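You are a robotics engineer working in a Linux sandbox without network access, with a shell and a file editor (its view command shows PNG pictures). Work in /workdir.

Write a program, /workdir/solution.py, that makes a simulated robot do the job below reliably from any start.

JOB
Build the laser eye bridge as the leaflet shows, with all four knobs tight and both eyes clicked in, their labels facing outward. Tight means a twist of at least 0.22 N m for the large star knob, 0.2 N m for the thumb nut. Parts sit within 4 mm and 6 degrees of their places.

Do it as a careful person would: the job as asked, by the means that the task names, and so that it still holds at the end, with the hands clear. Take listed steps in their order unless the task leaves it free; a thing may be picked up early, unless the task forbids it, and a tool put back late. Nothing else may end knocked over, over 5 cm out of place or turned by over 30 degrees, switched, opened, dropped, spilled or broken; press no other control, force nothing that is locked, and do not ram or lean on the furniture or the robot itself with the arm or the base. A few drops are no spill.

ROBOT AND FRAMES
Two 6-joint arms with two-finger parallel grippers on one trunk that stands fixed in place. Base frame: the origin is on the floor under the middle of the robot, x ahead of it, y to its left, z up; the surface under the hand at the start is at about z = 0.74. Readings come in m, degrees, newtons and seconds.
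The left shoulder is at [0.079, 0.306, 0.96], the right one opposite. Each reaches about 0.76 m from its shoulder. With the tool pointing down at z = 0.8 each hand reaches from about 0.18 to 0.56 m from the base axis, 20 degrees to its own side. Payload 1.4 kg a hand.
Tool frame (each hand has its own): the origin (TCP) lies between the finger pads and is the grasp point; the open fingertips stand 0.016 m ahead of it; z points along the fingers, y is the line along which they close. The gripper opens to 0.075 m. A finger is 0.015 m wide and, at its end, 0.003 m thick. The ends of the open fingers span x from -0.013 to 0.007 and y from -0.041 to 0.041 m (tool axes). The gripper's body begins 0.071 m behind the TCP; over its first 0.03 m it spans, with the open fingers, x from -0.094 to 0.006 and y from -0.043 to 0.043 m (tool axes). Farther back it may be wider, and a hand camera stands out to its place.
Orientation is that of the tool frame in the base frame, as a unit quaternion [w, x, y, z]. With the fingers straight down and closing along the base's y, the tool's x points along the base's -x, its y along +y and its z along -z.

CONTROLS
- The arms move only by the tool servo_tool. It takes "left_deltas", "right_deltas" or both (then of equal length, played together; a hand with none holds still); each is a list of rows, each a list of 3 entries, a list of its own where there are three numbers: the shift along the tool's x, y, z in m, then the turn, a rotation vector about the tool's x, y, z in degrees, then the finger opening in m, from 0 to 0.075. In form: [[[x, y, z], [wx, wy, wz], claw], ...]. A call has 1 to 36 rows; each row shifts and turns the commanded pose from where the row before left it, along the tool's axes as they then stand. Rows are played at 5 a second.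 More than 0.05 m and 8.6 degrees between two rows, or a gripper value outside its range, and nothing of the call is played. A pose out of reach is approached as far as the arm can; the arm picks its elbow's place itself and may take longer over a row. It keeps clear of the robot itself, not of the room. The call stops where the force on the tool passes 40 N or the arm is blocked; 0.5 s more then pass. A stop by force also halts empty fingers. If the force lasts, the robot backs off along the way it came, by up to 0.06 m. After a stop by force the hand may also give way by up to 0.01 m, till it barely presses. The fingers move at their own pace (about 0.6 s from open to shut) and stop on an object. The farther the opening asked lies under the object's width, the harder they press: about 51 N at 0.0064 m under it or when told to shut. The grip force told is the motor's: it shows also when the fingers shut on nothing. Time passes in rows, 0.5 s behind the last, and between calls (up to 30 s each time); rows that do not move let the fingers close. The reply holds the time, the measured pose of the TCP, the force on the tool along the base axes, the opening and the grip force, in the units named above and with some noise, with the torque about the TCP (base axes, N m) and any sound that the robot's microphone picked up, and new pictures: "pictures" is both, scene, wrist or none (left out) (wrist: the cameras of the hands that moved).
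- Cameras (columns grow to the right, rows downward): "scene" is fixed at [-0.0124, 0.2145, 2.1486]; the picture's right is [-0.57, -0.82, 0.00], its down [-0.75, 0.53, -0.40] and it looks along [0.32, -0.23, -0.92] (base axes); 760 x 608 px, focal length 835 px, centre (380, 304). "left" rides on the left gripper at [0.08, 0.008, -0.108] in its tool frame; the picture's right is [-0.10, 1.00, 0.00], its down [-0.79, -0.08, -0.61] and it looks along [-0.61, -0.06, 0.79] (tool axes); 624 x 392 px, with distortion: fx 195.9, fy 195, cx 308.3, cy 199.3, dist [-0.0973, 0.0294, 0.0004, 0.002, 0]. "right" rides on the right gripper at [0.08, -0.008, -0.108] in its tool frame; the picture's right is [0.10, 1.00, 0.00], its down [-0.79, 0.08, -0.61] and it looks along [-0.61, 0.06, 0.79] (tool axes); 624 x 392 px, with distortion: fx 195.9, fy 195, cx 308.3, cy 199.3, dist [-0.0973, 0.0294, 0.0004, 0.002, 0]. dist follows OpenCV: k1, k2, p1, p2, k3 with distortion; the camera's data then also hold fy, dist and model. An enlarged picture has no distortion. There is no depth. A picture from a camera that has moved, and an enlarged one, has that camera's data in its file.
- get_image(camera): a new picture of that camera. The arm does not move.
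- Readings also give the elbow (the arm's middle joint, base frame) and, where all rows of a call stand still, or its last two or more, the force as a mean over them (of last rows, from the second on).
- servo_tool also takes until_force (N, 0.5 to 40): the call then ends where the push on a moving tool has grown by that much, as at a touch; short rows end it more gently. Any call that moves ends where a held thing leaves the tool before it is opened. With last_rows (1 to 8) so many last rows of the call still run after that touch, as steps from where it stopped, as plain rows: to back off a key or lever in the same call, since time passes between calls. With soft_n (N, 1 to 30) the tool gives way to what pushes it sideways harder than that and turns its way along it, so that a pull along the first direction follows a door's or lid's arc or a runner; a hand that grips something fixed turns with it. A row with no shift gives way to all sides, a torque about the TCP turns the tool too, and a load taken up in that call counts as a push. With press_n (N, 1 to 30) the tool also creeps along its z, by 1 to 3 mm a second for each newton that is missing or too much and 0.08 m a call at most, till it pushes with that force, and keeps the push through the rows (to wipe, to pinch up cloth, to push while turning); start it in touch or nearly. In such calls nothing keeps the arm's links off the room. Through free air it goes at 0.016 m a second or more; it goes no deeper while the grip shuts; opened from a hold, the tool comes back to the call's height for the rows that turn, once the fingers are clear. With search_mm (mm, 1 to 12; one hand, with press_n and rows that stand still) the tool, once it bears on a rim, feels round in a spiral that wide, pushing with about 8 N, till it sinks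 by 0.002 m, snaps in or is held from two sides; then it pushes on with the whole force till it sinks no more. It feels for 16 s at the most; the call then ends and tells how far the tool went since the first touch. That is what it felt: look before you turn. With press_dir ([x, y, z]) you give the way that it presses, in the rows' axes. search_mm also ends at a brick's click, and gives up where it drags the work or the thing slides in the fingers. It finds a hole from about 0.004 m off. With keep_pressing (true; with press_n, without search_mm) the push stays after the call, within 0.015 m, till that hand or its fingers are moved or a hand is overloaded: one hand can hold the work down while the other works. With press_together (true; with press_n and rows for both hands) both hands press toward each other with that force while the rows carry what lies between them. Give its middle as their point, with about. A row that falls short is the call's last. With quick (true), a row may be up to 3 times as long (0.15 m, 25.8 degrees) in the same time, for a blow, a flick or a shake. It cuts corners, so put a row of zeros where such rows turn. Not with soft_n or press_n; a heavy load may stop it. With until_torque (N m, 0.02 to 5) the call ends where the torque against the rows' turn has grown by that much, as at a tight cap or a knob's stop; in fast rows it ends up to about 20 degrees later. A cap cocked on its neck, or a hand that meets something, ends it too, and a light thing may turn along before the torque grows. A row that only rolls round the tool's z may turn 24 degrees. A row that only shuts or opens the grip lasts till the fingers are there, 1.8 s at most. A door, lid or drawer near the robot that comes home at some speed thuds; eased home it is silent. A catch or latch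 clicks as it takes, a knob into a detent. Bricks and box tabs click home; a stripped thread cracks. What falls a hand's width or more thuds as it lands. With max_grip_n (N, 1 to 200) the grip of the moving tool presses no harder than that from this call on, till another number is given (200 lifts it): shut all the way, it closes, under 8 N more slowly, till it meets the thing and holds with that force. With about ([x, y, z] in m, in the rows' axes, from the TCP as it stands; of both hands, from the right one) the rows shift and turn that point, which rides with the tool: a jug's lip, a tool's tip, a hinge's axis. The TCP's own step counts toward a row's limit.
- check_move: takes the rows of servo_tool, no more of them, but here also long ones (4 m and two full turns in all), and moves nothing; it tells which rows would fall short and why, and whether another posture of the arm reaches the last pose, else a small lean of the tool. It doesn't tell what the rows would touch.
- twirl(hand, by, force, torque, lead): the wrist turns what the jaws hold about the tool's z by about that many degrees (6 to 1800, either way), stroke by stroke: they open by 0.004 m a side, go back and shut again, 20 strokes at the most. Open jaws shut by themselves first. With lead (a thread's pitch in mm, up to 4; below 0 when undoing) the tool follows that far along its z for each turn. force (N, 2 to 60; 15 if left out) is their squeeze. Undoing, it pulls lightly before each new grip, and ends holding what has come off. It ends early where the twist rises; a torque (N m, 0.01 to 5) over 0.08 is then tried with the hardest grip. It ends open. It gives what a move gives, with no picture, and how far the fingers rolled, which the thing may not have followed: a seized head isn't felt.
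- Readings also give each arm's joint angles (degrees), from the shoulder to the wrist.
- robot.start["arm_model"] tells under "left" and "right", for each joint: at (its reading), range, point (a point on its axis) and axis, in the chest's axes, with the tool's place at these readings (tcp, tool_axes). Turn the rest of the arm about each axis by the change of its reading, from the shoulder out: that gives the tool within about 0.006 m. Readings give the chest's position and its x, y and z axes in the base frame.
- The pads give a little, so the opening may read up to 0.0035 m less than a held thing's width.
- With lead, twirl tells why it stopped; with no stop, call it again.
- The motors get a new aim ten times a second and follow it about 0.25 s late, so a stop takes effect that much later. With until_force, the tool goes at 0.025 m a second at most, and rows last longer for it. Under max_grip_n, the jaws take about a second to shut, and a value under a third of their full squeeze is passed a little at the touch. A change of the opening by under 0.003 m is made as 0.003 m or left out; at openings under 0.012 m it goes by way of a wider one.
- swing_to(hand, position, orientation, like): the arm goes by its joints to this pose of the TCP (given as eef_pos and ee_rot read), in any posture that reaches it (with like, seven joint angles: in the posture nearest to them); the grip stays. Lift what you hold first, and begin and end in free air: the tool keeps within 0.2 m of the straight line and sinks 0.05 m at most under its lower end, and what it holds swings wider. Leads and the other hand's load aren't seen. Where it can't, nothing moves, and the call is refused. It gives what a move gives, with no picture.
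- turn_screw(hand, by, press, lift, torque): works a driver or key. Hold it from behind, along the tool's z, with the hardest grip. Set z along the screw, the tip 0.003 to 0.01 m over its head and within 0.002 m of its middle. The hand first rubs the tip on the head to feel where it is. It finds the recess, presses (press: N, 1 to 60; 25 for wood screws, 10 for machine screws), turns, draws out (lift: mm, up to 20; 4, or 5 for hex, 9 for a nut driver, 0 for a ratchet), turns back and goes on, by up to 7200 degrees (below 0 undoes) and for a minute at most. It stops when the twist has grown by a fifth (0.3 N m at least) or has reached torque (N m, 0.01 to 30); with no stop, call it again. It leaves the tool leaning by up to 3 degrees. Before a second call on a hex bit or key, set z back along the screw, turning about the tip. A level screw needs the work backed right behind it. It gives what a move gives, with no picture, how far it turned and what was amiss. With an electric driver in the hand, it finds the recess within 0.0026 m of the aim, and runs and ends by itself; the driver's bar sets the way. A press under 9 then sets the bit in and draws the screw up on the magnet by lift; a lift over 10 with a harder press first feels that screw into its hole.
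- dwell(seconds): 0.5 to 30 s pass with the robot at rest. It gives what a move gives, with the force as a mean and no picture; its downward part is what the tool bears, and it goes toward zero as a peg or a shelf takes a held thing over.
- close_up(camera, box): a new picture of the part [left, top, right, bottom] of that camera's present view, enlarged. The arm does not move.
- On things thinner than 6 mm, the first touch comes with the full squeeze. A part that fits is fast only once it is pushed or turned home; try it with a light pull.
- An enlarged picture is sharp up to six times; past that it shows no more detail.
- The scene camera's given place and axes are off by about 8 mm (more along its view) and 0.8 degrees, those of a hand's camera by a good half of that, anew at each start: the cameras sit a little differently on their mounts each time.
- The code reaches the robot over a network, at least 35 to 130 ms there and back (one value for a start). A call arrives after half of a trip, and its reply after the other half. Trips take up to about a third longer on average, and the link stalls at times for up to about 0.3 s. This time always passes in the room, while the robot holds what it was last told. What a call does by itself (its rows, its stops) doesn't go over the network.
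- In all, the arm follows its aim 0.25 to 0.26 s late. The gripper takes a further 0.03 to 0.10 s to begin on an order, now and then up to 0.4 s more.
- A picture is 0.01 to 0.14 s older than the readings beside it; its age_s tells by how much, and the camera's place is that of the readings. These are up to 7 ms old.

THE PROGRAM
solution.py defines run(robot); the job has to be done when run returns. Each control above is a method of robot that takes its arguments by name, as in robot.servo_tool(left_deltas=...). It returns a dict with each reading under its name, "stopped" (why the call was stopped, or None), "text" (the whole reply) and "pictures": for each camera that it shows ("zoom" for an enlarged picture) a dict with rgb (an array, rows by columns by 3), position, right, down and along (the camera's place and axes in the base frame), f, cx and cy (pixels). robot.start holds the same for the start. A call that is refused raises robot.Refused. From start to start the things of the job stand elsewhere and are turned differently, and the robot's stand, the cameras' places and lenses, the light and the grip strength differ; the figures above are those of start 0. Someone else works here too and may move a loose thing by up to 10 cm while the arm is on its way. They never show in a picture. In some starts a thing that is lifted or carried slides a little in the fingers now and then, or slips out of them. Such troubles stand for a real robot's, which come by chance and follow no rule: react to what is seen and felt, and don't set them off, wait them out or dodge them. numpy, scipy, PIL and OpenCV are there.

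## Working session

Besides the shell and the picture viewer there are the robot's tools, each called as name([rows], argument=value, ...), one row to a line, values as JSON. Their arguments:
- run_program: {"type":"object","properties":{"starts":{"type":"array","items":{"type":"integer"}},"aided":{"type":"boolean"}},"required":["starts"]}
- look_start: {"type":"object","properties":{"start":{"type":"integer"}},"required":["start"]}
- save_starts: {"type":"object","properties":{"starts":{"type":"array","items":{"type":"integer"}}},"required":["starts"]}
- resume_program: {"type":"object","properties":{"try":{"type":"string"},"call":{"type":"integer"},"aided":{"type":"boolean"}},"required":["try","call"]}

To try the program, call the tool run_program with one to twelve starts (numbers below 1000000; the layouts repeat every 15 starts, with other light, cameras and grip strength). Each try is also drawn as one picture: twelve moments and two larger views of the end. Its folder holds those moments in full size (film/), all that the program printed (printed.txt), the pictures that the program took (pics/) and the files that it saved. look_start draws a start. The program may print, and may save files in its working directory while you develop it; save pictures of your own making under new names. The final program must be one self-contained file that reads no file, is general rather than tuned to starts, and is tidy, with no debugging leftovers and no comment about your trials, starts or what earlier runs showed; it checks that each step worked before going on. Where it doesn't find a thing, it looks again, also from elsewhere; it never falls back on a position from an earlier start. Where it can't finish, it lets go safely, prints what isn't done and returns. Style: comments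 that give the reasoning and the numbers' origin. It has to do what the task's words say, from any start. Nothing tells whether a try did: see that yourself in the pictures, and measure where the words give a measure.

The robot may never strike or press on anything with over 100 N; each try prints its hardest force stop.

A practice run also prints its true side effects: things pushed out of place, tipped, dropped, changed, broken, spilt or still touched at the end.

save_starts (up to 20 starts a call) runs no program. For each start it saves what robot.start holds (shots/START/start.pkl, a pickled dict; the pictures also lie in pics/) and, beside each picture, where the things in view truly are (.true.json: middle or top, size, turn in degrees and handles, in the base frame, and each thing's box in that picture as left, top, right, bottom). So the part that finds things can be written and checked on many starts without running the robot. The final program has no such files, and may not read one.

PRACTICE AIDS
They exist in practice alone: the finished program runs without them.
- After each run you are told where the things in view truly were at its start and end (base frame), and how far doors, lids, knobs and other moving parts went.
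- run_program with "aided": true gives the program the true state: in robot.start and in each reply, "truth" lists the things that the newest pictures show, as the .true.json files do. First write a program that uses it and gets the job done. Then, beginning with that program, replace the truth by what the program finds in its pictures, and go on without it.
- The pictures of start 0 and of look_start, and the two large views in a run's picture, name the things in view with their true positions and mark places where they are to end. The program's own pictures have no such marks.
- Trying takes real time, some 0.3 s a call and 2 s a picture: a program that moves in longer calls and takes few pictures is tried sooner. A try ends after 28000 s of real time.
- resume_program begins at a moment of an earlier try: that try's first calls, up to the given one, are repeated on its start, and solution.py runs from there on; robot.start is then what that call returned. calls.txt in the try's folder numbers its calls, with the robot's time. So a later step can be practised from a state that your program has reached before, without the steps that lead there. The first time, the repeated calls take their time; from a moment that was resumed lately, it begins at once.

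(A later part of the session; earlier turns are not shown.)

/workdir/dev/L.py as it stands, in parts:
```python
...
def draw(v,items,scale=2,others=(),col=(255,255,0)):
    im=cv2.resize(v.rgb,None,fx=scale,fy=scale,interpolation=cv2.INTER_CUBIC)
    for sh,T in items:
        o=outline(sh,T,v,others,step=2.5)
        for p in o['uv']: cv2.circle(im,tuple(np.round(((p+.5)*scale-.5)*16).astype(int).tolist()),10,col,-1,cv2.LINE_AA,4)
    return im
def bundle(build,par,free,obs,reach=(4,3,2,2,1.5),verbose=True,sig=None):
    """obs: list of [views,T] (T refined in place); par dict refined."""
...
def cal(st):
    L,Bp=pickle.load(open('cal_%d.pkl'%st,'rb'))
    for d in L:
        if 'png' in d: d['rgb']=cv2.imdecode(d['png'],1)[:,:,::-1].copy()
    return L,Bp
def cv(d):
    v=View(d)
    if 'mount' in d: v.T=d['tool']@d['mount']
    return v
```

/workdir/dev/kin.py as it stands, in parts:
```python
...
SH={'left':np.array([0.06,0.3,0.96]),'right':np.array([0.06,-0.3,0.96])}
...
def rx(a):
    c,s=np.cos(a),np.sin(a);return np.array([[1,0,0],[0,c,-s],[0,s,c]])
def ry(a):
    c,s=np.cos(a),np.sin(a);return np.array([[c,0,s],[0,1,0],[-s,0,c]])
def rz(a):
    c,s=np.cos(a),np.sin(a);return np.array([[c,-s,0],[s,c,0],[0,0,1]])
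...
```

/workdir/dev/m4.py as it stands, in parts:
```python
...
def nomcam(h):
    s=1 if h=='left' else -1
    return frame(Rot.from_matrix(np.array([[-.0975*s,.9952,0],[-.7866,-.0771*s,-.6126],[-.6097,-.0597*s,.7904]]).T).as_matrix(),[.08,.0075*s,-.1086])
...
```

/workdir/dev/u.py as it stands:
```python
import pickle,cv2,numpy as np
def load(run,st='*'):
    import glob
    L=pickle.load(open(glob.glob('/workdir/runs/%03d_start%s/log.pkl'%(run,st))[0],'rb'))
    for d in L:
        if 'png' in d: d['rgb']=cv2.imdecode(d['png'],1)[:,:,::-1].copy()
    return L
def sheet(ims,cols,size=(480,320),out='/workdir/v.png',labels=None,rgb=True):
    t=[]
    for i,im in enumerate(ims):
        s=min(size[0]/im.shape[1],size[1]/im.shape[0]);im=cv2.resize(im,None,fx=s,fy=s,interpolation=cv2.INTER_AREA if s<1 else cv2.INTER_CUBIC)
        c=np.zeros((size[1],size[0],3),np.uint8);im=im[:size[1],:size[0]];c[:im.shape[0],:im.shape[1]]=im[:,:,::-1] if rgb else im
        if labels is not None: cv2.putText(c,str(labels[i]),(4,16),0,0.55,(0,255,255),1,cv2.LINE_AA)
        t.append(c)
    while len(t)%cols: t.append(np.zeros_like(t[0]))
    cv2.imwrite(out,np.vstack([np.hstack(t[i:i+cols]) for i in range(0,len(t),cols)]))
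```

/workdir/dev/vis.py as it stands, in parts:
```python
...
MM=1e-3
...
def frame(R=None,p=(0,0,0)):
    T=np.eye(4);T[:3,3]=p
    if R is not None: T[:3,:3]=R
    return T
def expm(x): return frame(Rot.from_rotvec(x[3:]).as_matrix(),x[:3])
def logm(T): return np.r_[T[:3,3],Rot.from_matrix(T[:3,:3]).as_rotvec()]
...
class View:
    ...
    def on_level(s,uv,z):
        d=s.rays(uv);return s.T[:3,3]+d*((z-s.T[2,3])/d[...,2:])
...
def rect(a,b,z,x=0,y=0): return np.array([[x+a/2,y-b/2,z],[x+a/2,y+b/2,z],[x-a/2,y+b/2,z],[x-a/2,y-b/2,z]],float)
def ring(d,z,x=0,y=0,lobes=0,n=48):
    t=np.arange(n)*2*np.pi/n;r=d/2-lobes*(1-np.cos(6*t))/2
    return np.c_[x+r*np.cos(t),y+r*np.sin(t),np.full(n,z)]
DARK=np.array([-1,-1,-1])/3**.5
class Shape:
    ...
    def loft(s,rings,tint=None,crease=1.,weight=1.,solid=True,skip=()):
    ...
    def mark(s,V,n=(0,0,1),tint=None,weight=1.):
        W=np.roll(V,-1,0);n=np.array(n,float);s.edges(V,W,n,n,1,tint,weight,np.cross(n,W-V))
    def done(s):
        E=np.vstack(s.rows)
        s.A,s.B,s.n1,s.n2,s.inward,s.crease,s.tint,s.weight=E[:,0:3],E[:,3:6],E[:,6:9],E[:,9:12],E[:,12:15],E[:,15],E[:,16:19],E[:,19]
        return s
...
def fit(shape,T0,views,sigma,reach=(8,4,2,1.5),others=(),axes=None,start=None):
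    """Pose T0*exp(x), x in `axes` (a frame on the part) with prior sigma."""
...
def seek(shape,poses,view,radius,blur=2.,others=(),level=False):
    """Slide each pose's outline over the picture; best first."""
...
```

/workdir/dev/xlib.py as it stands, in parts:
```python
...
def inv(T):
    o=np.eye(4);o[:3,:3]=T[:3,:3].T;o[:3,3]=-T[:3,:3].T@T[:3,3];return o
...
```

View /workdir/v.png

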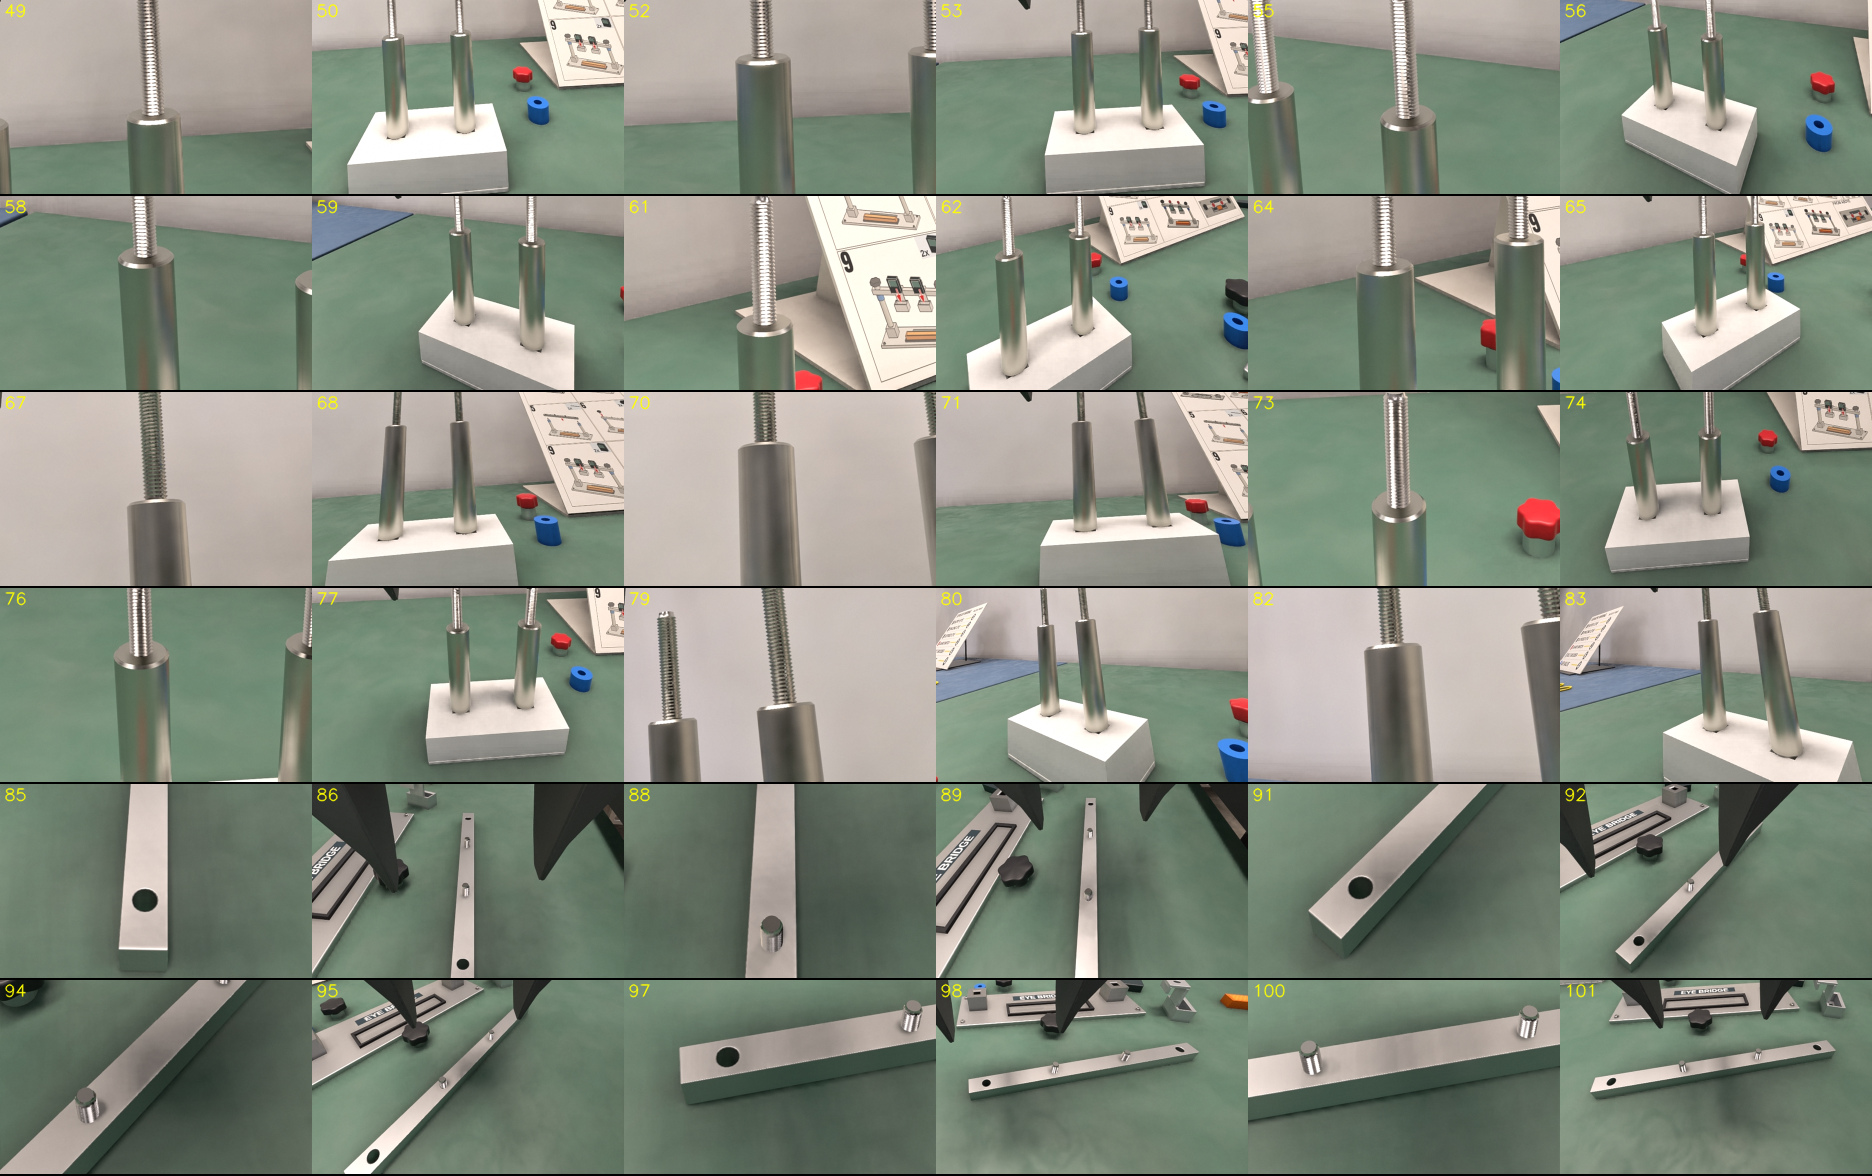

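View /workdir/v1.png

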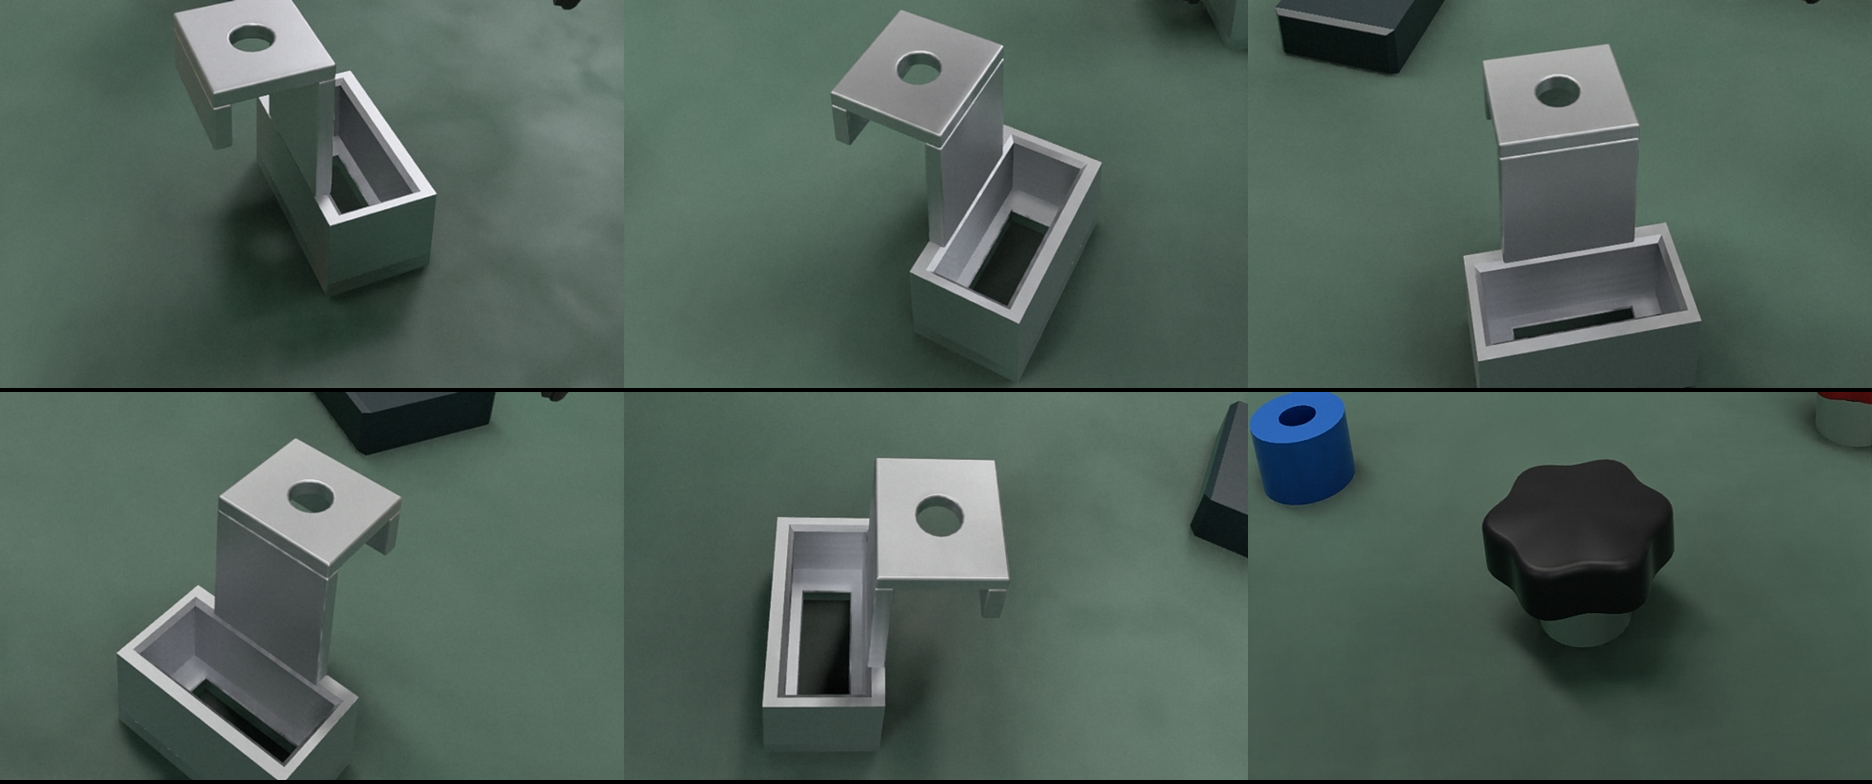

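```bash
cd /workdir/dev; cat > m7.py <<'E'
from L import *
import inspect
def defaults(f): return {k:p.default for k,p in inspect.signature(f).parameters.items()}
def spacer(d=23,h=18,hd=9):
    s=Shape();s.loft([ring(d,0),ring(d,h)],tint=(-.6,-.4,1),crease=.5);s.mark(ring(hd,h),tint=DARK);return s
def star(d,z,lobe,n=72):
    t=np.arange(n)*2*np.pi/n;r=d/2-lobe*(1-np.cos(6*t))/2
    return np.c_[r*np.cos(t),r*np.sin(t),np.full(n,z)]
def knob(d=36,lo=2.2,z0=14,z1=25.5,h=27,rr=1.5,cd=18,tint=DARK):
    s=Shape();s.loft([star(d-2*rr,z0,lo),star(d-.6*rr,z0+.3*rr,lo),star(d,z0+rr,lo),star(d,z1-rr,lo),star(d-.6*rr,z1-.3*rr,lo),star(d-2*rr,z1,lo)],tint=tint,crease=0)
    s.loft([ring(cd,0),ring(cd,z0)],weight=.4,crease=0,skip=(1,));return s
def hanger(tw=26,ty0=-12.5,ty1=12.5,h=58,tt=3,hd=9,lz=45,lt=3,wt=3,pw=47,py0=-34,py1=-10,ph=23,cw=43,cy0=-32,cy1=-12):
    s=Shape();bx=lambda w,y0,y1,z0,z1,**k:s.loft([rect(w,y1-y0,z,0,(y0+y1)/2) for z in(z0,z1)],**k)
    bx(tw,ty0,ty1,h-tt,h);bx(tw,ty1-lt,ty1,lz,h-tt,skip=(1,));bx(tw,ty0,ty0+wt,ph,h-tt,skip=(0,1));bx(pw,py0,py1,0,ph)
    s.mark(ring(hd,h));s.mark(rect(cw,cy1-cy0,ph,0,(cy0+cy1)/2));return s
def strip(l=140,w=24,h=16):
    s=Shape();s.loft([rect(l,w,0),rect(l,w,h)],tint=(1,-.3,-.7),crease=.5);return s
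def eye(a=40,b=17,h=50,c=2):
    s=Shape();o=lambda z:np.array([[a/2,-b/2+c,z],[a/2,b/2-c,z],[a/2-c,b/2,z],[-a/2+c,b/2,z],[-a/2,b/2-c,z],[-a/2,-b/2+c,z],[-a/2+c,-b/2,z],[a/2-c,-b/2,z]])
    s.loft([o(0),o(h)],tint=DARK,crease=.3);return s
def bar(l=290,w=18,h=17,hx=125,hd=9.6,sx=45,sd=8,sh=29):
    s=Shape();s.loft([rect(l,w,0),rect(l,w,h)])
    for g in(-1,1):
        s.mark(ring(hd,h,g*hx),tint=DARK);s.loft([ring(sd,h,g*sx),ring(sd,sh,g*sx)],weight=.5,skip=(0,))
    return s
def post(d=19,z0=28,z1=108,c=1,sd=7.6,h=154):
    s=Shape();s.loft([ring(d,z0),ring(d,z1-c),ring(d-2*c,z1)],crease=.3);s.loft([ring(sd,z1),ring(sd,h)],skip=(0,),crease=.3);return s
def rack(l=120,w=60,h=34):
    s=Shape();s.loft([rect(l,w,0),rect(l,w,h)]);return s
def go(name,build,st,idx,p,free,yaws,R0=np.eye(4),lockyaw=False,zoomonly=True):
    L,Bp=cal(st);V=[cv(L[i]) for i in idx];par=defaults(build);sh=build().done();best=[]
    for v in V[:4]:
        c=seek(sh,[frame(rz(a*D),p)@R0 for a in yaws],v,60,5,level=True)
        for s_,T in c[:2]:
            T,q,n,C=fit(sh,T,V,[.005,.005,.001,.002,.002,.2],(16,12,8,6,4),axes=inv(R0));best.append((q,T))
    q,T=max(best,key=lambda e:e[0]);print(name,round(q,2),T[:3,3]*1e3,np.arctan2(T[1,0],T[0,0])/D)
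    obs=[[[v],T.copy(),(),np.array([.0004]*3+[.002]*3)] for v in V]
    for it in range(2):
        for o in obs: o[1]=fit(build(**par).done(),T,o[0],[.001]*3+[.004]*3,(10,6,4))[0]
        bundle(build,par,free,obs,(8,6,4,3,2),verbose=it)
    print('   z',np.array([o[1][2,3] for o in obs])*1e3,'x',np.array([o[1][0,3] for o in obs])*1e3)
    sh=build(**par).done()
    return [draw(o[0][0],[(sh,o[1])],1)[::-1,::-1] for o in obs[:5:2]]
if __name__=='__main__':
    I=[]
    I+=go('spacer',spacer,0,range(63,72,2),[.31,.256,.74],['h','hd'],[0])
    I+=go('knob',knob,0,range(73,82,2),[.461,.251,.74],['d','lo','z0','z1','cd','rr'],range(0,60,10))
    nut=lambda d=26,lo=1.6,z0=14,z1=26,h=27,rr=1.5,cd=18:knob(d,lo,z0,z1,h,rr,cd,(1,-1,-.5))
    I+=go('nut',nut,0,range(83,90,2),[.309,.096,.74],['d','lo','z0','z1','cd','rr'],range(0,60,10))[:1]*3
    I+=go('hanger',hanger,0,range(135,144,2),[.31,-.345,.74],[k for k in defaults(hanger) if k!='h'],range(0,360,10))
    sheet(I,3,(624,392))
E
python3 m7.py
```

```text
spacer 0.45 [297.59 265.14 738.62] -0.01065069283164451
med 0.148 h=17.96(0.02) hd=9.01(0.01)
   z [738.36 737.61 737.87 737.74 738.01] x [295.46 298.02 297.93 298.63 297.4 ]
knob 0.24 [449.76 265.86 737.73] 20.61103834287965
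med 0.231 d=37.39(0.02) lo=2.70(0.01) z0=14.05(0.05) z1=25.37(0.05) cd=18.82(0.06) rr=1.23(0.06)
   z [738.76 738.74 739.15 738.89 739.5 ] x [448.33 448.95 448.41 449.56 449.14]
nut 0.35 [304.51 104.83 738.02] 31.658954850996547
med 0.136 d=26.70(0.02) lo=1.98(0.01) z0=14.02(0.06) z1=25.63(0.07) cd=18.92(0.06) rr=1.03(0.07)
   z [738.75 739.22 738.99 739.06] x [304.45 304.33 304.17 303.84]
hanger 0.26 [ 326.51 -334.4   738.31] -71.83360382993183
med 0.176 tw=27.29(0.02) ty0=-13.09(0.02) ty1=12.99(0.02) tt=3.18(0.02) hd=9.40(0.03) lz=42.75(0.05) lt=3.03(0.03) wt=3.79(0.02) pw=46.82(0.02) py0=-34.67(0.02) py1=-8.88(0.02) ph=21.85(0.02) cw=42.86(0.02) cy0=-31.70(0.02) cy1=-11.80(0.03)
   z [739.63 740.38 739.12 739.04 739.62] x [326.53 326.46 326.51 325.9  326.66]
```

View /workdir/v.png

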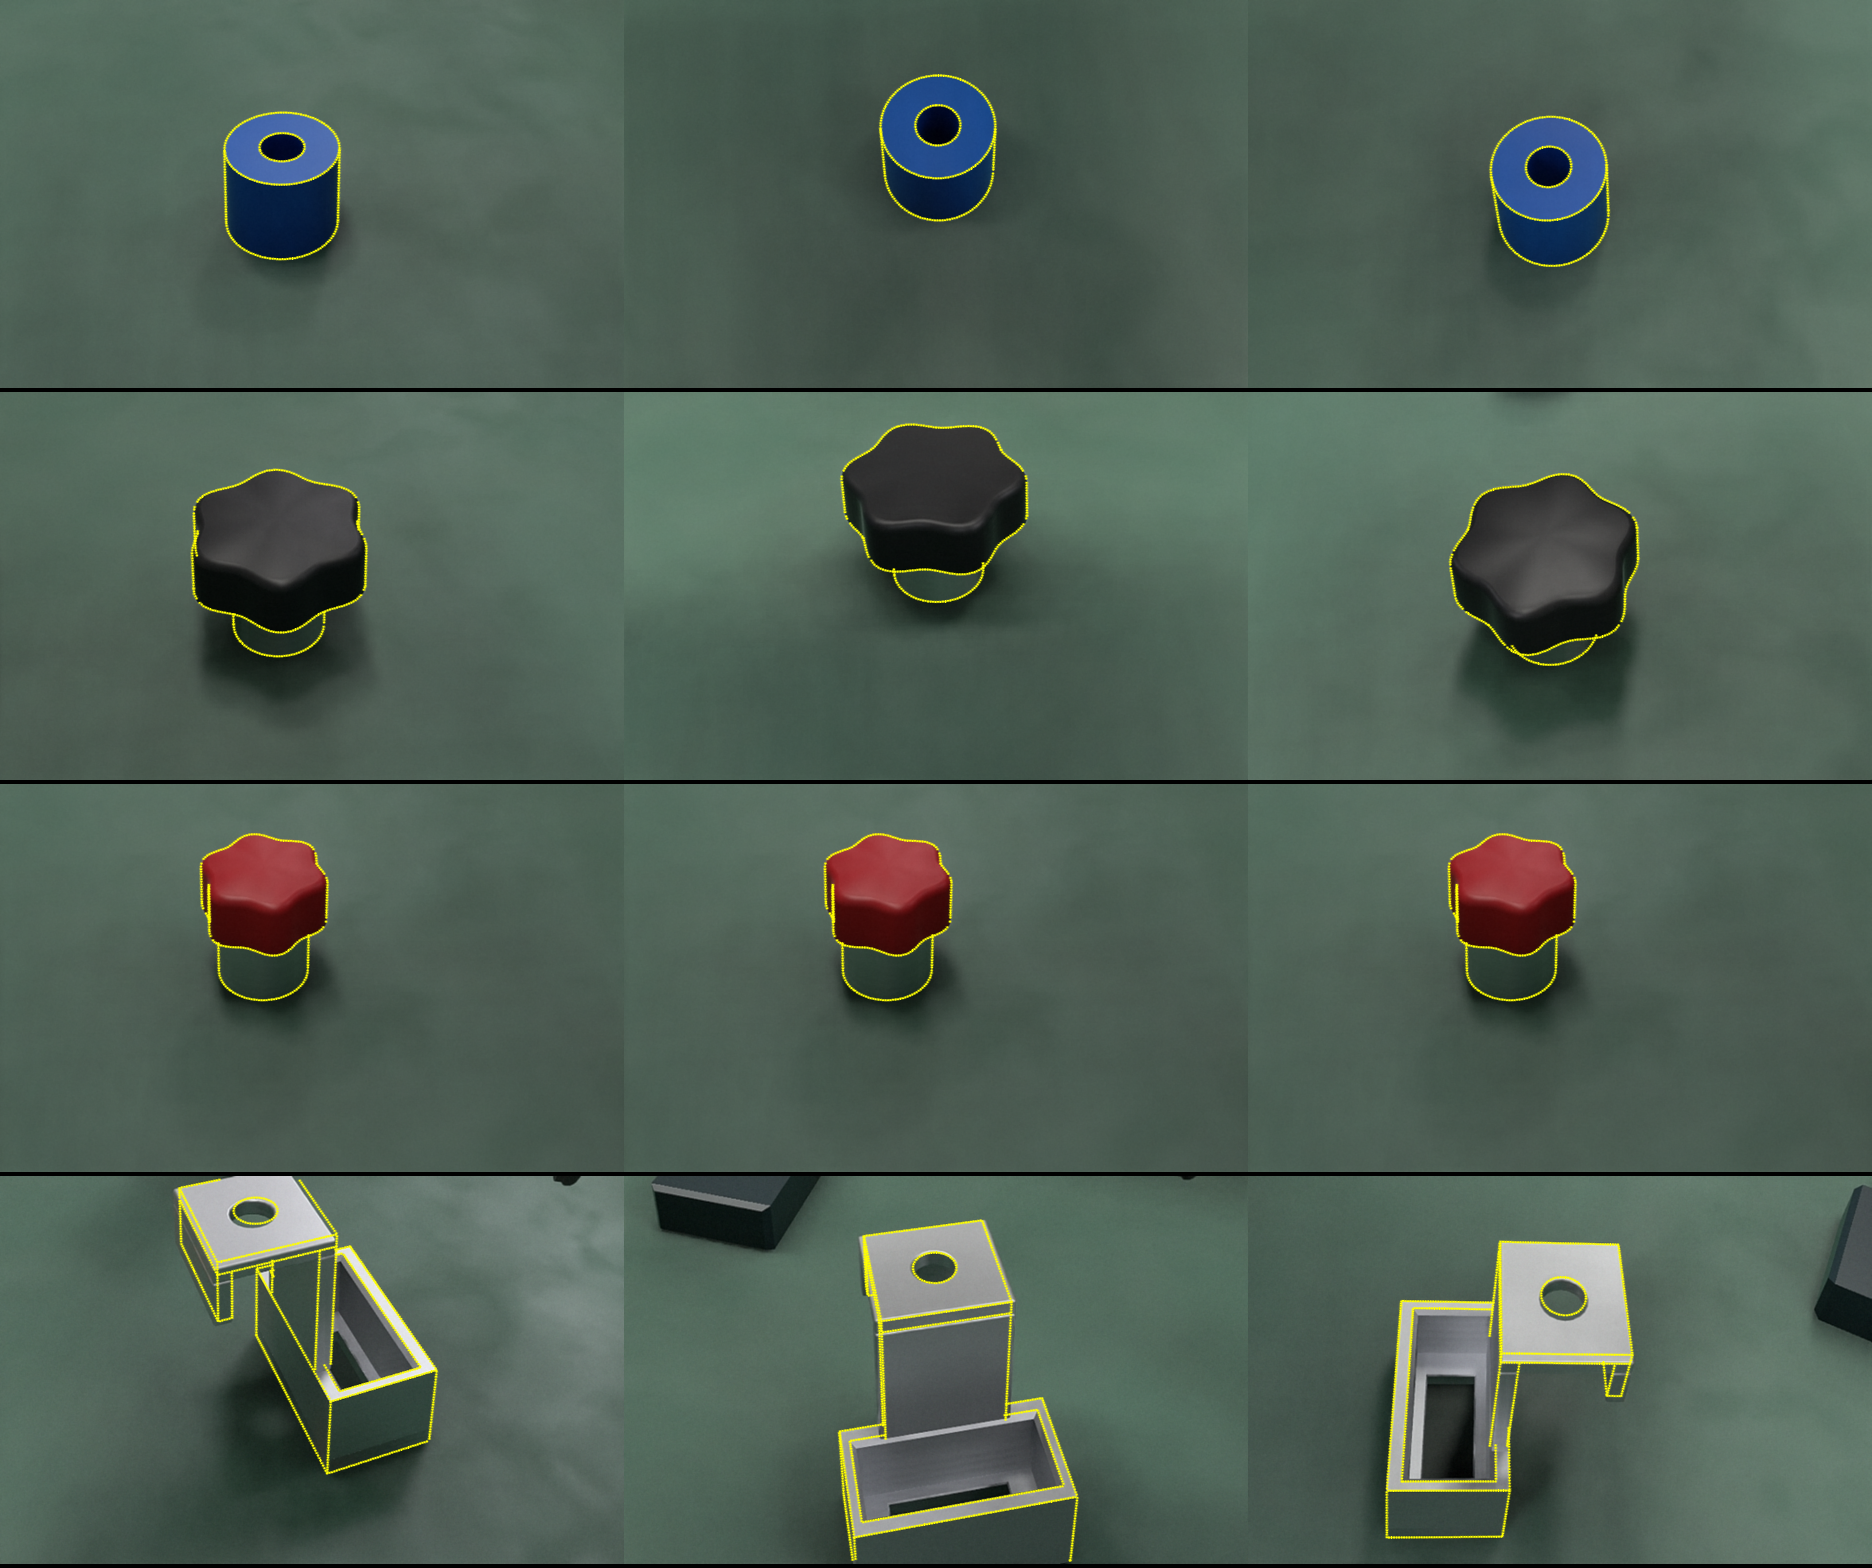

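```bash
cd /workdir/dev; cat > m8.py <<'E'
from L import *
from m7 import *
from m4 import B,nomcam
import json
L,Bp=cal(0)
print(Bp[:3,3]*1e3,np.arctan2(Bp[1,0],Bp[0,0])/D)
nut=lambda:knob(26.7,2,14,25.6,27,1,18.9,(1,-1,-.5))
O=[]
for name,sh,idx,p,pc,yaws in[('spacer',spacer(),range(63,72,2),[.31,.256],[.2976,.265],[0]),('knob',knob(37.4,2.7,14,25.4,27,1.2,18.9),range(73,82,2),[.461,.251],[.4497,.2658],[20]),('nut',nut(),range(83,90,2),[.309,.096],[.3045,.1048],[31]),('strip',strip(),range(145,154,2),[.45,-.437],[.45,-.43],range(0,180,6))]:
    sh=sh.done()
    for i in idx:
        v=cv(L[i]);c=seek(sh,[frame(rz(a*D),[*pc,.739]) for a in yaws],v,40,4,level=True)
        T,q,n,C=fit(sh,c[0][1],[v],[.005]*3+[.003,.003,.2],(10,8,6,4,3,2,1.5));P=inv(v.T)@T
        raw=v.read@P
        print(name,i,round(q,2),'cal',(T[:3,3]-[*p,.74])*1e3,'raw',(raw[:3,3]-[*p,.74])*1e3,np.arctan2(T[1,0],T[0,0])/D,L[i]['q']/D)
        O.append(dict(h=L[i]['h'],q=L[i]['q'],dir=L[i]['dir'],P=P,p=np.r_[p,.74]))
# base truth from scene zooms
v=View(L[0]);V=[View(L[i]) for i in(15,16,17)]
c=seek(B,[Bp],V[1],120,4);T,q,n,C=fit(B,c[0][1],V,[.01,.01,.0001,.001,.001,.05],(8,6,4,2,1.5));print('base scene',q,T[:3,3]*1e3,np.arctan2(T[1,0],T[0,0])/D)
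for i,sh,p in[(3,spacer(),None),(6,spacer(),None),(9,knob(),None),(12,knob(),None),(10,nut(),None),(13,nut(),None),(8,strip(),None)]:
    v=View(L[i]);sh=sh.done();p=v.on_level(v.c*0+[v.w/2,v.h/2],.75);p[2]=.74
    c=seek(sh,[frame(rz(a*D),p) for a in range(0,180,10)],v,150,5,level=True);T,q,n,C=fit(sh,c[0][1],[v],[.01,.01,.0001,.001,.001,.2],(8,6,4,2,1.5));print(i,L[i]['tag'],round(q,2),T[:3,3]*1e3)
pickle.dump(O,open('m8.pkl','wb'))
E
python3 m8.py; python3 m4.py
```

```text
[508.89 -85.28 740.  ] -88.22015523085618
spacer 63 0.98 cal [-14.6    7.75  -2.03] raw [ 5.4  -1.74  0.17] 3.0599336022717543 [ 11.88  12.49 123.52  56.82  27.58 114.92]
spacer 65 1.0 cal [-11.86   8.79  -2.66] raw [ 9.43 -4.76  1.73] 0.2022259642814899 [ -8.78  -0.09 132.07  40.85   7.09  40.79]
spacer 67 1.0 cal [-11.88   8.87  -2.43] raw [ 7.89 -1.76  1.83] 1.048003002632319 [ -9.91  -1.21 133.11  38.69  -1.18  -9.7 ]
spacer 69 0.99 cal [-11.27   8.77  -2.42] raw [ 3.94 -0.89  1.56] 0.751657800373504 [-10.89   0.01 131.78  42.98  -8.3  -60.5 ]
spacer 71 0.95 cal [-12.55   9.63  -2.1 ] raw [-0.22 -2.17  0.84] 2.5916185226827553 [ -10.95    3.63  127.83   52.2    -9.02 -111.01]
knob 73 0.94 cal [-12.71  16.76  -1.47] raw [ 6.63 -0.13  2.44] 20.148020385441477 [  6.88  40.32  79.33  69.82  28.32 109.32]
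knob 75 0.94 cal [-11.92  15.    -1.46] raw [8.36 0.55 7.73] 19.984006764572324 [  5.19  17.28 116.6   28.73  24.5   51.41]
knob 77 0.99 cal [-12.45  14.29  -0.98] raw [ 5.6  -1.51 10.07] 19.85696664204956 [ -9.06   8.69 128.97  13.63  -4.2   -7.89]
knob 79 0.97 cal [-11.2   12.96  -1.34] raw [ 2.1  -5.58  5.51] 19.454506789360458 [-20.67  21.54 109.01  38.11 -27.62 -67.58]
knob 81 0.94 cal [-11.88  13.74  -0.83] raw [-0.49 -3.77  2.32] 19.36974022819632 [ -14.35   39.21   77.69   71.26  -18.46 -115.4 ]
nut 83 0.99 cal [-4.53 10.29 -1.13] raw [  6.78 -10.76   5.48] 31.617160768838175 [-20.89   9.81 124.94  39.64  29.38  77.2 ]
nut 85 0.96 cal [-4.68  8.82 -0.73] raw [  5.15 -13.15   3.83] 31.232155914327393 [-38.8   11.76 117.26  40.97   2.49  11.21]
nut 87 0.93 cal [-4.79  8.61 -1.06] raw [  3.29 -10.28   3.67] 31.010247862571248 [-39.83  12.74 115.98  43.45  -6.   -39.31]
nut 89 0.92 cal [-5.14  8.6  -0.92] raw [-0.68 -9.45  3.16] 30.874666380086886 [-40.12  15.26 112.53  51.83  -9.57 -89.7 ]
strip 145 0.72 cal [11.79 10.7  -1.17] raw [-0.07 -8.75  1.52] 78.39352564694276 [-5.45 35.48 87.99 59.12 29.32 95.17]
strip 147 0.91 cal [15.37  8.47 -5.81] raw [ 3.88 -9.22 -9.44] 78.90928489084973 [ -9.92  15.02 121.3   20.24  19.2   36.  ]
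strip 149 0.82 cal [12.71  9.17 -4.03] raw [  0.25  -0.47 -13.16] 79.53007793518468 [-25.15  12.2  125.37  15.3  -11.99 -22.07]
strip 151 0.96 cal [11.36 10.92 -4.91] raw [ -6.59   6.94 -12.69] 78.68603595519392 [-33.58  29.82  97.13  49.03 -29.62 -82.52]
strip 153 0.75 cal [10.73  9.87 -2.79] raw [-8.87 -2.19 -5.52] 78.23165997429612 [ -13.99   30.68   92.73   56.72   -0.3  -113.61]
base scene 0.7842525147415886 [ 490.3  -117.6   741.54] -89.6745344150485
3 s_height spacer 0.99 [431.95 318.64 740.  ]
6 s_height spacer 0.98 [292.77 237.37 740.  ]
9 s_large star knob 0.37 [656.93   6.84 740.  ]
12 s_large star knob 0.43 [444.21 232.99 740.  ]
10 s_thumb nut 0.93 [534.9  226.45 740.  ]
13 s_thumb nut 0.98 [293.61  78.13 740.  ]
8 s_reflector strip 0.9 [ 438.5  -457.19  740.  ]
bad 18 0.7429034874290349
bad 26 0.7453798767967146
bad 30 0.7913117546848382
bad 40 0.6329305135951662
bad 52 0.7133131618759455
bad 54 0.7516181229773463
bad 56 0.6336295283663704
rms [0.39 0.55 0.51 0.23 0.13 0.1 ] [508.89 -85.28 740.  ] 1.7798447691438193
   [ 2.06  0.27  0.47  2.11 -0.47  0.23] [ 2.28 -1.48 -0.28] [ 0.32 -0.43 -0.22] [ 0.14  0.01 -0.02  0.01  0.07  0.05]
   [ 0.47 -0.01  0.55 -2.66 -2.87 -0.24] [ 1.34 -1.91 -5.85] [ 0.01 -0.15 -0.07] [0.16 0.03 0.06 0.06 0.06 0.04]
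   [0.07 0.12 0.17 0.12 0.05 0.6 ] [0.36 1.34 0.47] [0.05 0.36 0.47] [0.02 0.02 0.02 0.02 0.04 0.04]
rms [0.23 0.54 0.34 0.18 0.13 0.08] [500.86 106.65 740.  ] 0.9257689691786662
   [ 1.15 -0.14  0.86  1.    0.3  -1.34] [ 3.21 -0.52 11.47] [0.17 0.11 0.06] [0.15 0.06 0.03 0.03 0.04 0.08]
   [ 1.07  0.5   0.24 -0.63  1.56  0.8 ] [-2.78 -7.89 -1.64] [ 0.07 -0.17  0.02] [ 0.15  0.01 -0.03  0.    0.06  0.03]
   [0.19 0.1  0.17 0.12 0.05 0.51] [0.33 1.13 0.48] [0.06 0.3  0.39] [0.02 0.02 0.04 0.04 0.03 0.04]
rms [0.34 1.03 1.41 0.35 0.1  0.11] [507.95  97.85 740.  ] 0.1519739622517614
   [ 0.66 -0.17  0.5  -0.85  1.46 -2.01] [ 1.49 -2.83  0.25] [0.3  0.28 0.22] [0.17 0.04 0.04 0.08 0.02 0.1 ]
   [-0.42  0.7   0.36 -0.4   0.9  -0.13] [-1.53  1.48  1.33] [ 0.01 -0.19 -0.19] [ 0.1   0.02 -0.03 -0.01 -0.02 -0.03]
   [0.19 0.12 0.19 0.13 0.05 0.58] [0.39 1.28 0.54] [0.07 0.35 0.45] [0.02 0.02 0.04 0.04 0.03 0.04]
```

```bash
cd /workdir/dev; cat > m9.py <<'E'
from L import *
from m4 import B,nomcam
from scipy.optimize import least_squares
import os
if not os.path.exists('m9.pkl'):
    A={}
    for st in(0,8,10):
        L,Bp=cal(st);O=[]
        for i,d in enumerate(L):
            if d['tag']=='calz':
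                v=cv(d);best=None
                for r in((6,4,3,2,1.5,1.5),(3,2,2,1.5,1.5),(12,8,6,4,3,2,1.5,1.5)):
                    f=fit(B,Bp,[v],[.004]*3+[.02]*3,r)
                    if best is None or f[1]>best[1]: best=f
                T,q,n,C=best
                O.append(dict(h=d['h'],q=d['q'],dir=d['dir'],P=inv(v.T)@T,C=C,good=q))
        print(st,np.array([o['good'] for o in O]));A[st]=O
    pickle.dump(A,open('m9.pkl','wb'))
A=pickle.load(open('m9.pkl','rb'));X=pickle.load(open('m8.pkl','rb'))
def fk2(h,q,l):
    R=rz(q[0]);p=R@[0.02+l[0],l[3],0]
    R=R@ry(q[1]);p=p+R@[0,0,0.264+l[1]]
    R=R@ry(q[2]);p=p+R@[-0.06,0,0.245+l[2]]
    R=R@ry(q[3]);p=p+R@[0,0,0.074]
    R=R@rx(q[4])@rz(q[5]);p=p+R@[0.044,0,0.1663]
    return frame(R,p)
def grav(q):
    a=np.cumsum(q[1:4]);t4=.12*np.sin(a[2])*np.cos(q[4]);t3=t4+2*(.245*np.sin(a[1])-.06*np.cos(a[1]));t2=t3+3*.264*np.sin(a[0])
    return np.array([0,t2,t3,t4*8,np.sin(q[4])*np.cos(a[2]),0])
names=dict(j=(6,3*D,D),mp=(3,.005,MM),mr=(3,.5*D,D),bl=(6,.2*D,D),sp=(3,.01,MM),sr=(2,.5*D,D),ln=(4,.003,MM),g=(6,.5*D,D))
for st,p in((0,[.51,-.1]),(8,[.51,.1]),(10,[.51,.1])):
  Bp=frame(rz(-90*D),[*p,.74])
  for h in SH:
    O=[o for o in A[st] if o['h']==h and o['good']>.85];E=[o for o in X if o['h']==h] if st==0 else []
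    for use in(('j','mp','mr','bl','sp'),('j','mp','mr','bl','sp','sr'),('j','mp','mr','bl','sp','g'),tuple(names)):
        def unpack(x):
            P={k:np.zeros(v[0]) for k,v in names.items()};i=0
            for k in use: P[k]=x[i:i+names[k][0]]*names[k][1];i+=names[k][0]
            return P
        def cam(o,P): return frame(p=SH[h])@expm(np.r_[P['sp'],P['sr'],0])@fk2(h,o['q']+P['j']-P['bl']*o['dir']+P['g']*grav(o['q']),P['ln'])@frame(p=P['mp'])@nomcam(h)@expm(np.r_[0,0,0,P['mr']])
        def res(x,show=False):
            P=unpack(x);r=np.array([logm(inv(cam(o,P)@o['P'])@Bp) for o in O])/([MM]*3+[D]*3)
            e=np.array([(cam(o,P)@o['P'])[:3,3]-o['p'] for o in E]).reshape(-1,3)/MM
            if show: return r,e
            return np.r_[(r/[.3,.3,.3,.1,.1,.1]).ravel(),e.ravel()/.7,x]
        s=least_squares(res,np.zeros(sum(names[k][0] for k in use)),loss='soft_l1');r,e=res(s.x,True);P=unpack(s.x)
        print(st,h,len(O),'cost %.0f'%s.cost,r.std(0),np.sqrt((e**2).mean(0)) if len(e) else '');print('      ',' '.join('%s%s'%(k,P[k]/names[k][2]) for k in use if k!='bl'))
E
python3 m9.py
```

```text
0 [0.95 0.91 0.97 0.98 0.89 0.98 0.97 0.97 0.91 0.91 0.96 0.92 0.9  0.91 0.93 0.96 0.9  0.98 0.97 0.92 0.96 0.89 0.89 0.97 0.99 1.   0.99 0.91 0.97 0.91 0.99 0.98 0.9  0.97 0.89 0.97 0.91 0.94 0.91
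 0.89 0.96 0.9  0.97 0.91]
8 [0.89 0.94 1.   0.91 0.97 0.98 0.89 0.97 0.9  0.91 0.97 1.   0.89 0.97 0.99 0.96 0.89 0.9  0.99 0.99]
10 [0.91 0.96 0.97 0.9  0.95 0.97 0.89 0.96 0.9  0.93 0.96 0.99 0.89 0.98 1.   0.95 0.88 0.89 1.   1.  ]
0 left 22 cost 100 [0.36 0.44 0.37 0.1  0.11 0.09] [1.5  1.48 0.94]
       j[ 0.4   0.58  0.24  2.14 -0.43  0.31] mp[ 2.48 -1.43 -0.8 ] mr[ 0.31 -0.46 -0.23] sp[12.71 -1.44  0.87]
0 left 22 cost 79 [0.34 0.39 0.24 0.1  0.09 0.09] [1.47 1.4  0.62]
       j[ 0.45  0.62  0.29  2.09 -0.23  0.2 ] mp[ 2.39 -0.84 -0.86] mr[ 0.34 -0.55 -0.3 ] sp[12.16 -1.78  0.41] sr[ 0.21 -0.31]
0 left 22 cost 96 [0.39 0.42 0.38 0.11 0.08 0.08] [1.56 1.32 0.91]
       j[ 0.4   0.2   0.25  2.09 -0.43  0.32] mp[ 2.87 -1.36  1.  ] mr[ 0.21 -0.46 -0.23] sp[13.03 -1.78  2.03] g[0.   0.18 0.37 0.29 0.35 0.  ]
0 left 22 cost 70 [0.32 0.35 0.23 0.09 0.1  0.06] [1.52 1.19 0.39]
       j[ 0.36  1.11 -0.18  2.3  -0.23  0.14] mp[ 2.64 -0.92  0.29] mr[ 0.24 -0.53 -0.29] sp[13.58 -1.93  0.26] sr[ 0.16 -0.39] ln[-2.82  1.02 -0.04 -0.  ] g[ 0.   -0.18  0.05  0.19  0.38  0.  ]
0 right 22 cost 126 [0.5  0.39 0.56 0.13 0.13 0.1 ] [1.96 2.58 3.89]
       j[-1.54 -0.1   0.81 -2.76 -2.88 -0.43] mp[ 1.46 -2.32 -5.78] mr[-0.04 -0.09 -0.03] sp[-5.4   1.56  0.74]
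0 right 22 cost 87 [0.35 0.29 0.27 0.11 0.07 0.07] [3.81 1.92 2.65]
       j[-1.45  0.82  0.68 -2.89 -3.29 -0.15] mp[ 0.99 -2.75 -5.93] mr[ 0.1  -0.05  0.02] sp[-6.2   0.11  0.2 ] sr[-0.21 -1.01]
0 right 22 cost 113 [0.47 0.45 0.43 0.13 0.14 0.09] [1.8  1.91 3.8 ]
       j[-1.64 -1.15  1.21 -2.64 -2.85 -0.52] mp[ 1.95 -2.66 -3.86] mr[-0.11 -0.04  0.01] sp[-4.55  2.99  0.32] g[-0.    0.66 -0.48  0.79  0.31  0.  ]
0 right 22 cost 67 [0.32 0.43 0.2  0.06 0.1  0.07] [2.4  1.18 1.84]
       j[-1.33  0.68  0.08 -2.79 -3.28 -0.07] mp[ 0.93 -2.69 -7.33] mr[ 0.05 -0.11 -0.02] sp[-3.13  4.55  0.3 ] sr[-0.42 -0.43] ln[-5.   -1.47 -0.51 -3.75] g[-0.   -0.02 -0.08  0.37  0.09  0.  ]
8 left 12 cost 38 [0.31 0.18 0.53 0.19 0.09 0.05] 
       j[ 0.31 -0.25  0.86  1.11  0.31 -1.27] mp[ 3.08 -0.35 10.75] mr[0.16 0.07 0.03] sp[12.6  -0.33 -1.33]
8 left 12 cost 19 [0.25 0.16 0.26 0.17 0.04 0.03] 
       j[ 0.25  0.31  0.71  1.16  0.51 -1.38] mp[ 2.51 -0.17  9.87] mr[ 0.26  0.04 -0.01] sp[12.26  0.35 -2.82] sr[ 0.15 -0.61]
8 left 12 cost 36 [0.25 0.17 0.52 0.21 0.07 0.06] 
       j[ 0.27 -0.69  1.07  1.28  0.3  -1.3 ] mp[ 2.6  -0.55  8.47] mr[0.24 0.1  0.05] sp[13.61 -0.44 -4.67] g[-0.    0.27 -0.32 -0.11 -0.27  0.  ]
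8 left 12 cost 17 [0.17 0.18 0.22 0.16 0.03 0.03] 
       j[ 0.14  0.7   0.43  1.17  0.54 -1.49] mp[2.46 0.02 9.5 ] mr[0.22 0.06 0.  ] sp[13.23 -0.61 -2.08] sr[ 0.16 -0.7 ] ln[-1.91 -0.82  0.08  1.34] g[ 0.   -0.07  0.01  0.14  0.14  0.  ]
8 right 8 cost 24 [0.2  0.19 0.68 0.07 0.12 0.12] 
       j[ 0.15  0.37  0.27 -0.51  1.6   0.81] mp[-2.95 -8.07 -2.14] mr[ 0.04 -0.15  0.04] sp[ 2.9   1.07 -1.4 ]
8 right 8 cost 15 [0.18 0.13 0.42 0.05 0.09 0.08] 
       j[ 0.21 -0.21  0.39 -0.58  1.31  1.11] mp[-2.39 -9.19 -0.67] mr[-0.08 -0.07  0.11] sp[2.94 0.87 1.12] sr[-0.85  0.03]
8 right 8 cost 18 [0.14 0.16 0.5  0.08 0.07 0.09] 
       j[ 0.26 -0.82  0.7  -0.39  1.55  0.89] mp[-2.47 -7.66  0.56] mr[-0.11 -0.27 -0.03] sp[ 4.69  0.95 -0.38] g[0.   0.66 0.06 0.13 0.65 0.  ]
8 right 8 cost 11 [0.11 0.09 0.3  0.06 0.05 0.06] 
       j[ 0.29 -0.76  0.71 -0.46  1.28  1.17] mp[-2.5  -8.91  0.75] mr[-0.09 -0.13  0.07] sp[ 2.77 -0.32  0.49] sr[-0.46 -0.31] ln[ 0.52  0.54  0.7  -0.34] g[ 0.    0.62  0.02 -0.08  0.41  0.  ]
10 left 12 cost 45 [0.27 0.39 0.62 0.11 0.14 0.07] 
       j[ 0.49 -0.14  0.59 -0.93  1.44 -2.03] mp[ 1.67 -2.7   0.06] mr[0.28 0.26 0.2 ] sp[2.74 3.45 0.52]
10 left 12 cost 14 [0.12 0.13 0.28 0.09 0.04 0.05] 
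       j[ 0.37  0.65  0.36 -0.85  1.72 -2.23] mp[ 0.71 -2.45 -1.81] mr[0.41 0.23 0.17] sp[ 2.68  4.44 -2.06] sr[ 0.21 -0.84]
10 left 12 cost 43 [0.22 0.37 0.61 0.13 0.12 0.08] 
       j[ 0.49 -0.58  0.75 -0.74  1.44 -2.03] mp[ 1.26 -2.83 -1.85] mr[0.34 0.27 0.21] sp[ 3.61  3.05 -2.57] g[-0.    0.29 -0.35  0.03 -0.21  0.  ]
10 left 12 cost 13 [0.09 0.14 0.24 0.08 0.05 0.05] 
       j[ 0.34  1.    0.15 -0.82  1.72 -2.25] mp[ 0.92 -2.38 -0.62] mr[0.35 0.24 0.17] sp[ 2.71  4.28 -0.67] sr[ 0.15 -0.99] ln[-1.49 -0.01  0.62  0.35] g[ 0.   -0.02 -0.    0.22  0.27  0.  ]
10 right 8 cost 34 [0.45 0.13 1.13 0.09 0.14 0.13] 
       j[-0.59  0.51  0.23 -0.08  0.93 -0.14] mp[-1.52  1.1   1.08] mr[-0.03 -0.17 -0.17] sp[ 1.01  4.22 -2.34]
10 right 8 cost 11 [0.17 0.1  0.19 0.05 0.1  0.08] 
       j[-0.44  0.89  0.35 -0.64  0.21  0.47] mp[-1.6  -0.72  2.  ] mr[-0.03 -0.05  0.  ] sp[0.53 1.89 2.02] sr[-0.9  -0.82]
10 right 8 cost 31 [0.42 0.15 0.87 0.14 0.12 0.1 ] 
       j[-0.51 -0.41  0.49  0.04  0.84 -0.07] mp[-1.13  1.63  3.62] mr[-0.16 -0.28 -0.26] sp[ 2.77  4.1  -2.1 ] g[-0.    0.45 -0.    0.5   0.65  0.  ]
10 right 8 cost 8 [0.09 0.06 0.18 0.06 0.07 0.04] 
       j[-0.31  0.56  0.68 -0.51  0.2   0.56] mp[-1.86 -0.54  1.77] mr[-0.07 -0.12 -0.05] sp[ 3.11  2.88 -0.11] sr[-0.54 -1.12] ln[ 0.01 -0.6  -0.78 -0.19] g[-0.    0.33 -0.02  0.11  0.47  0.  ]
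```

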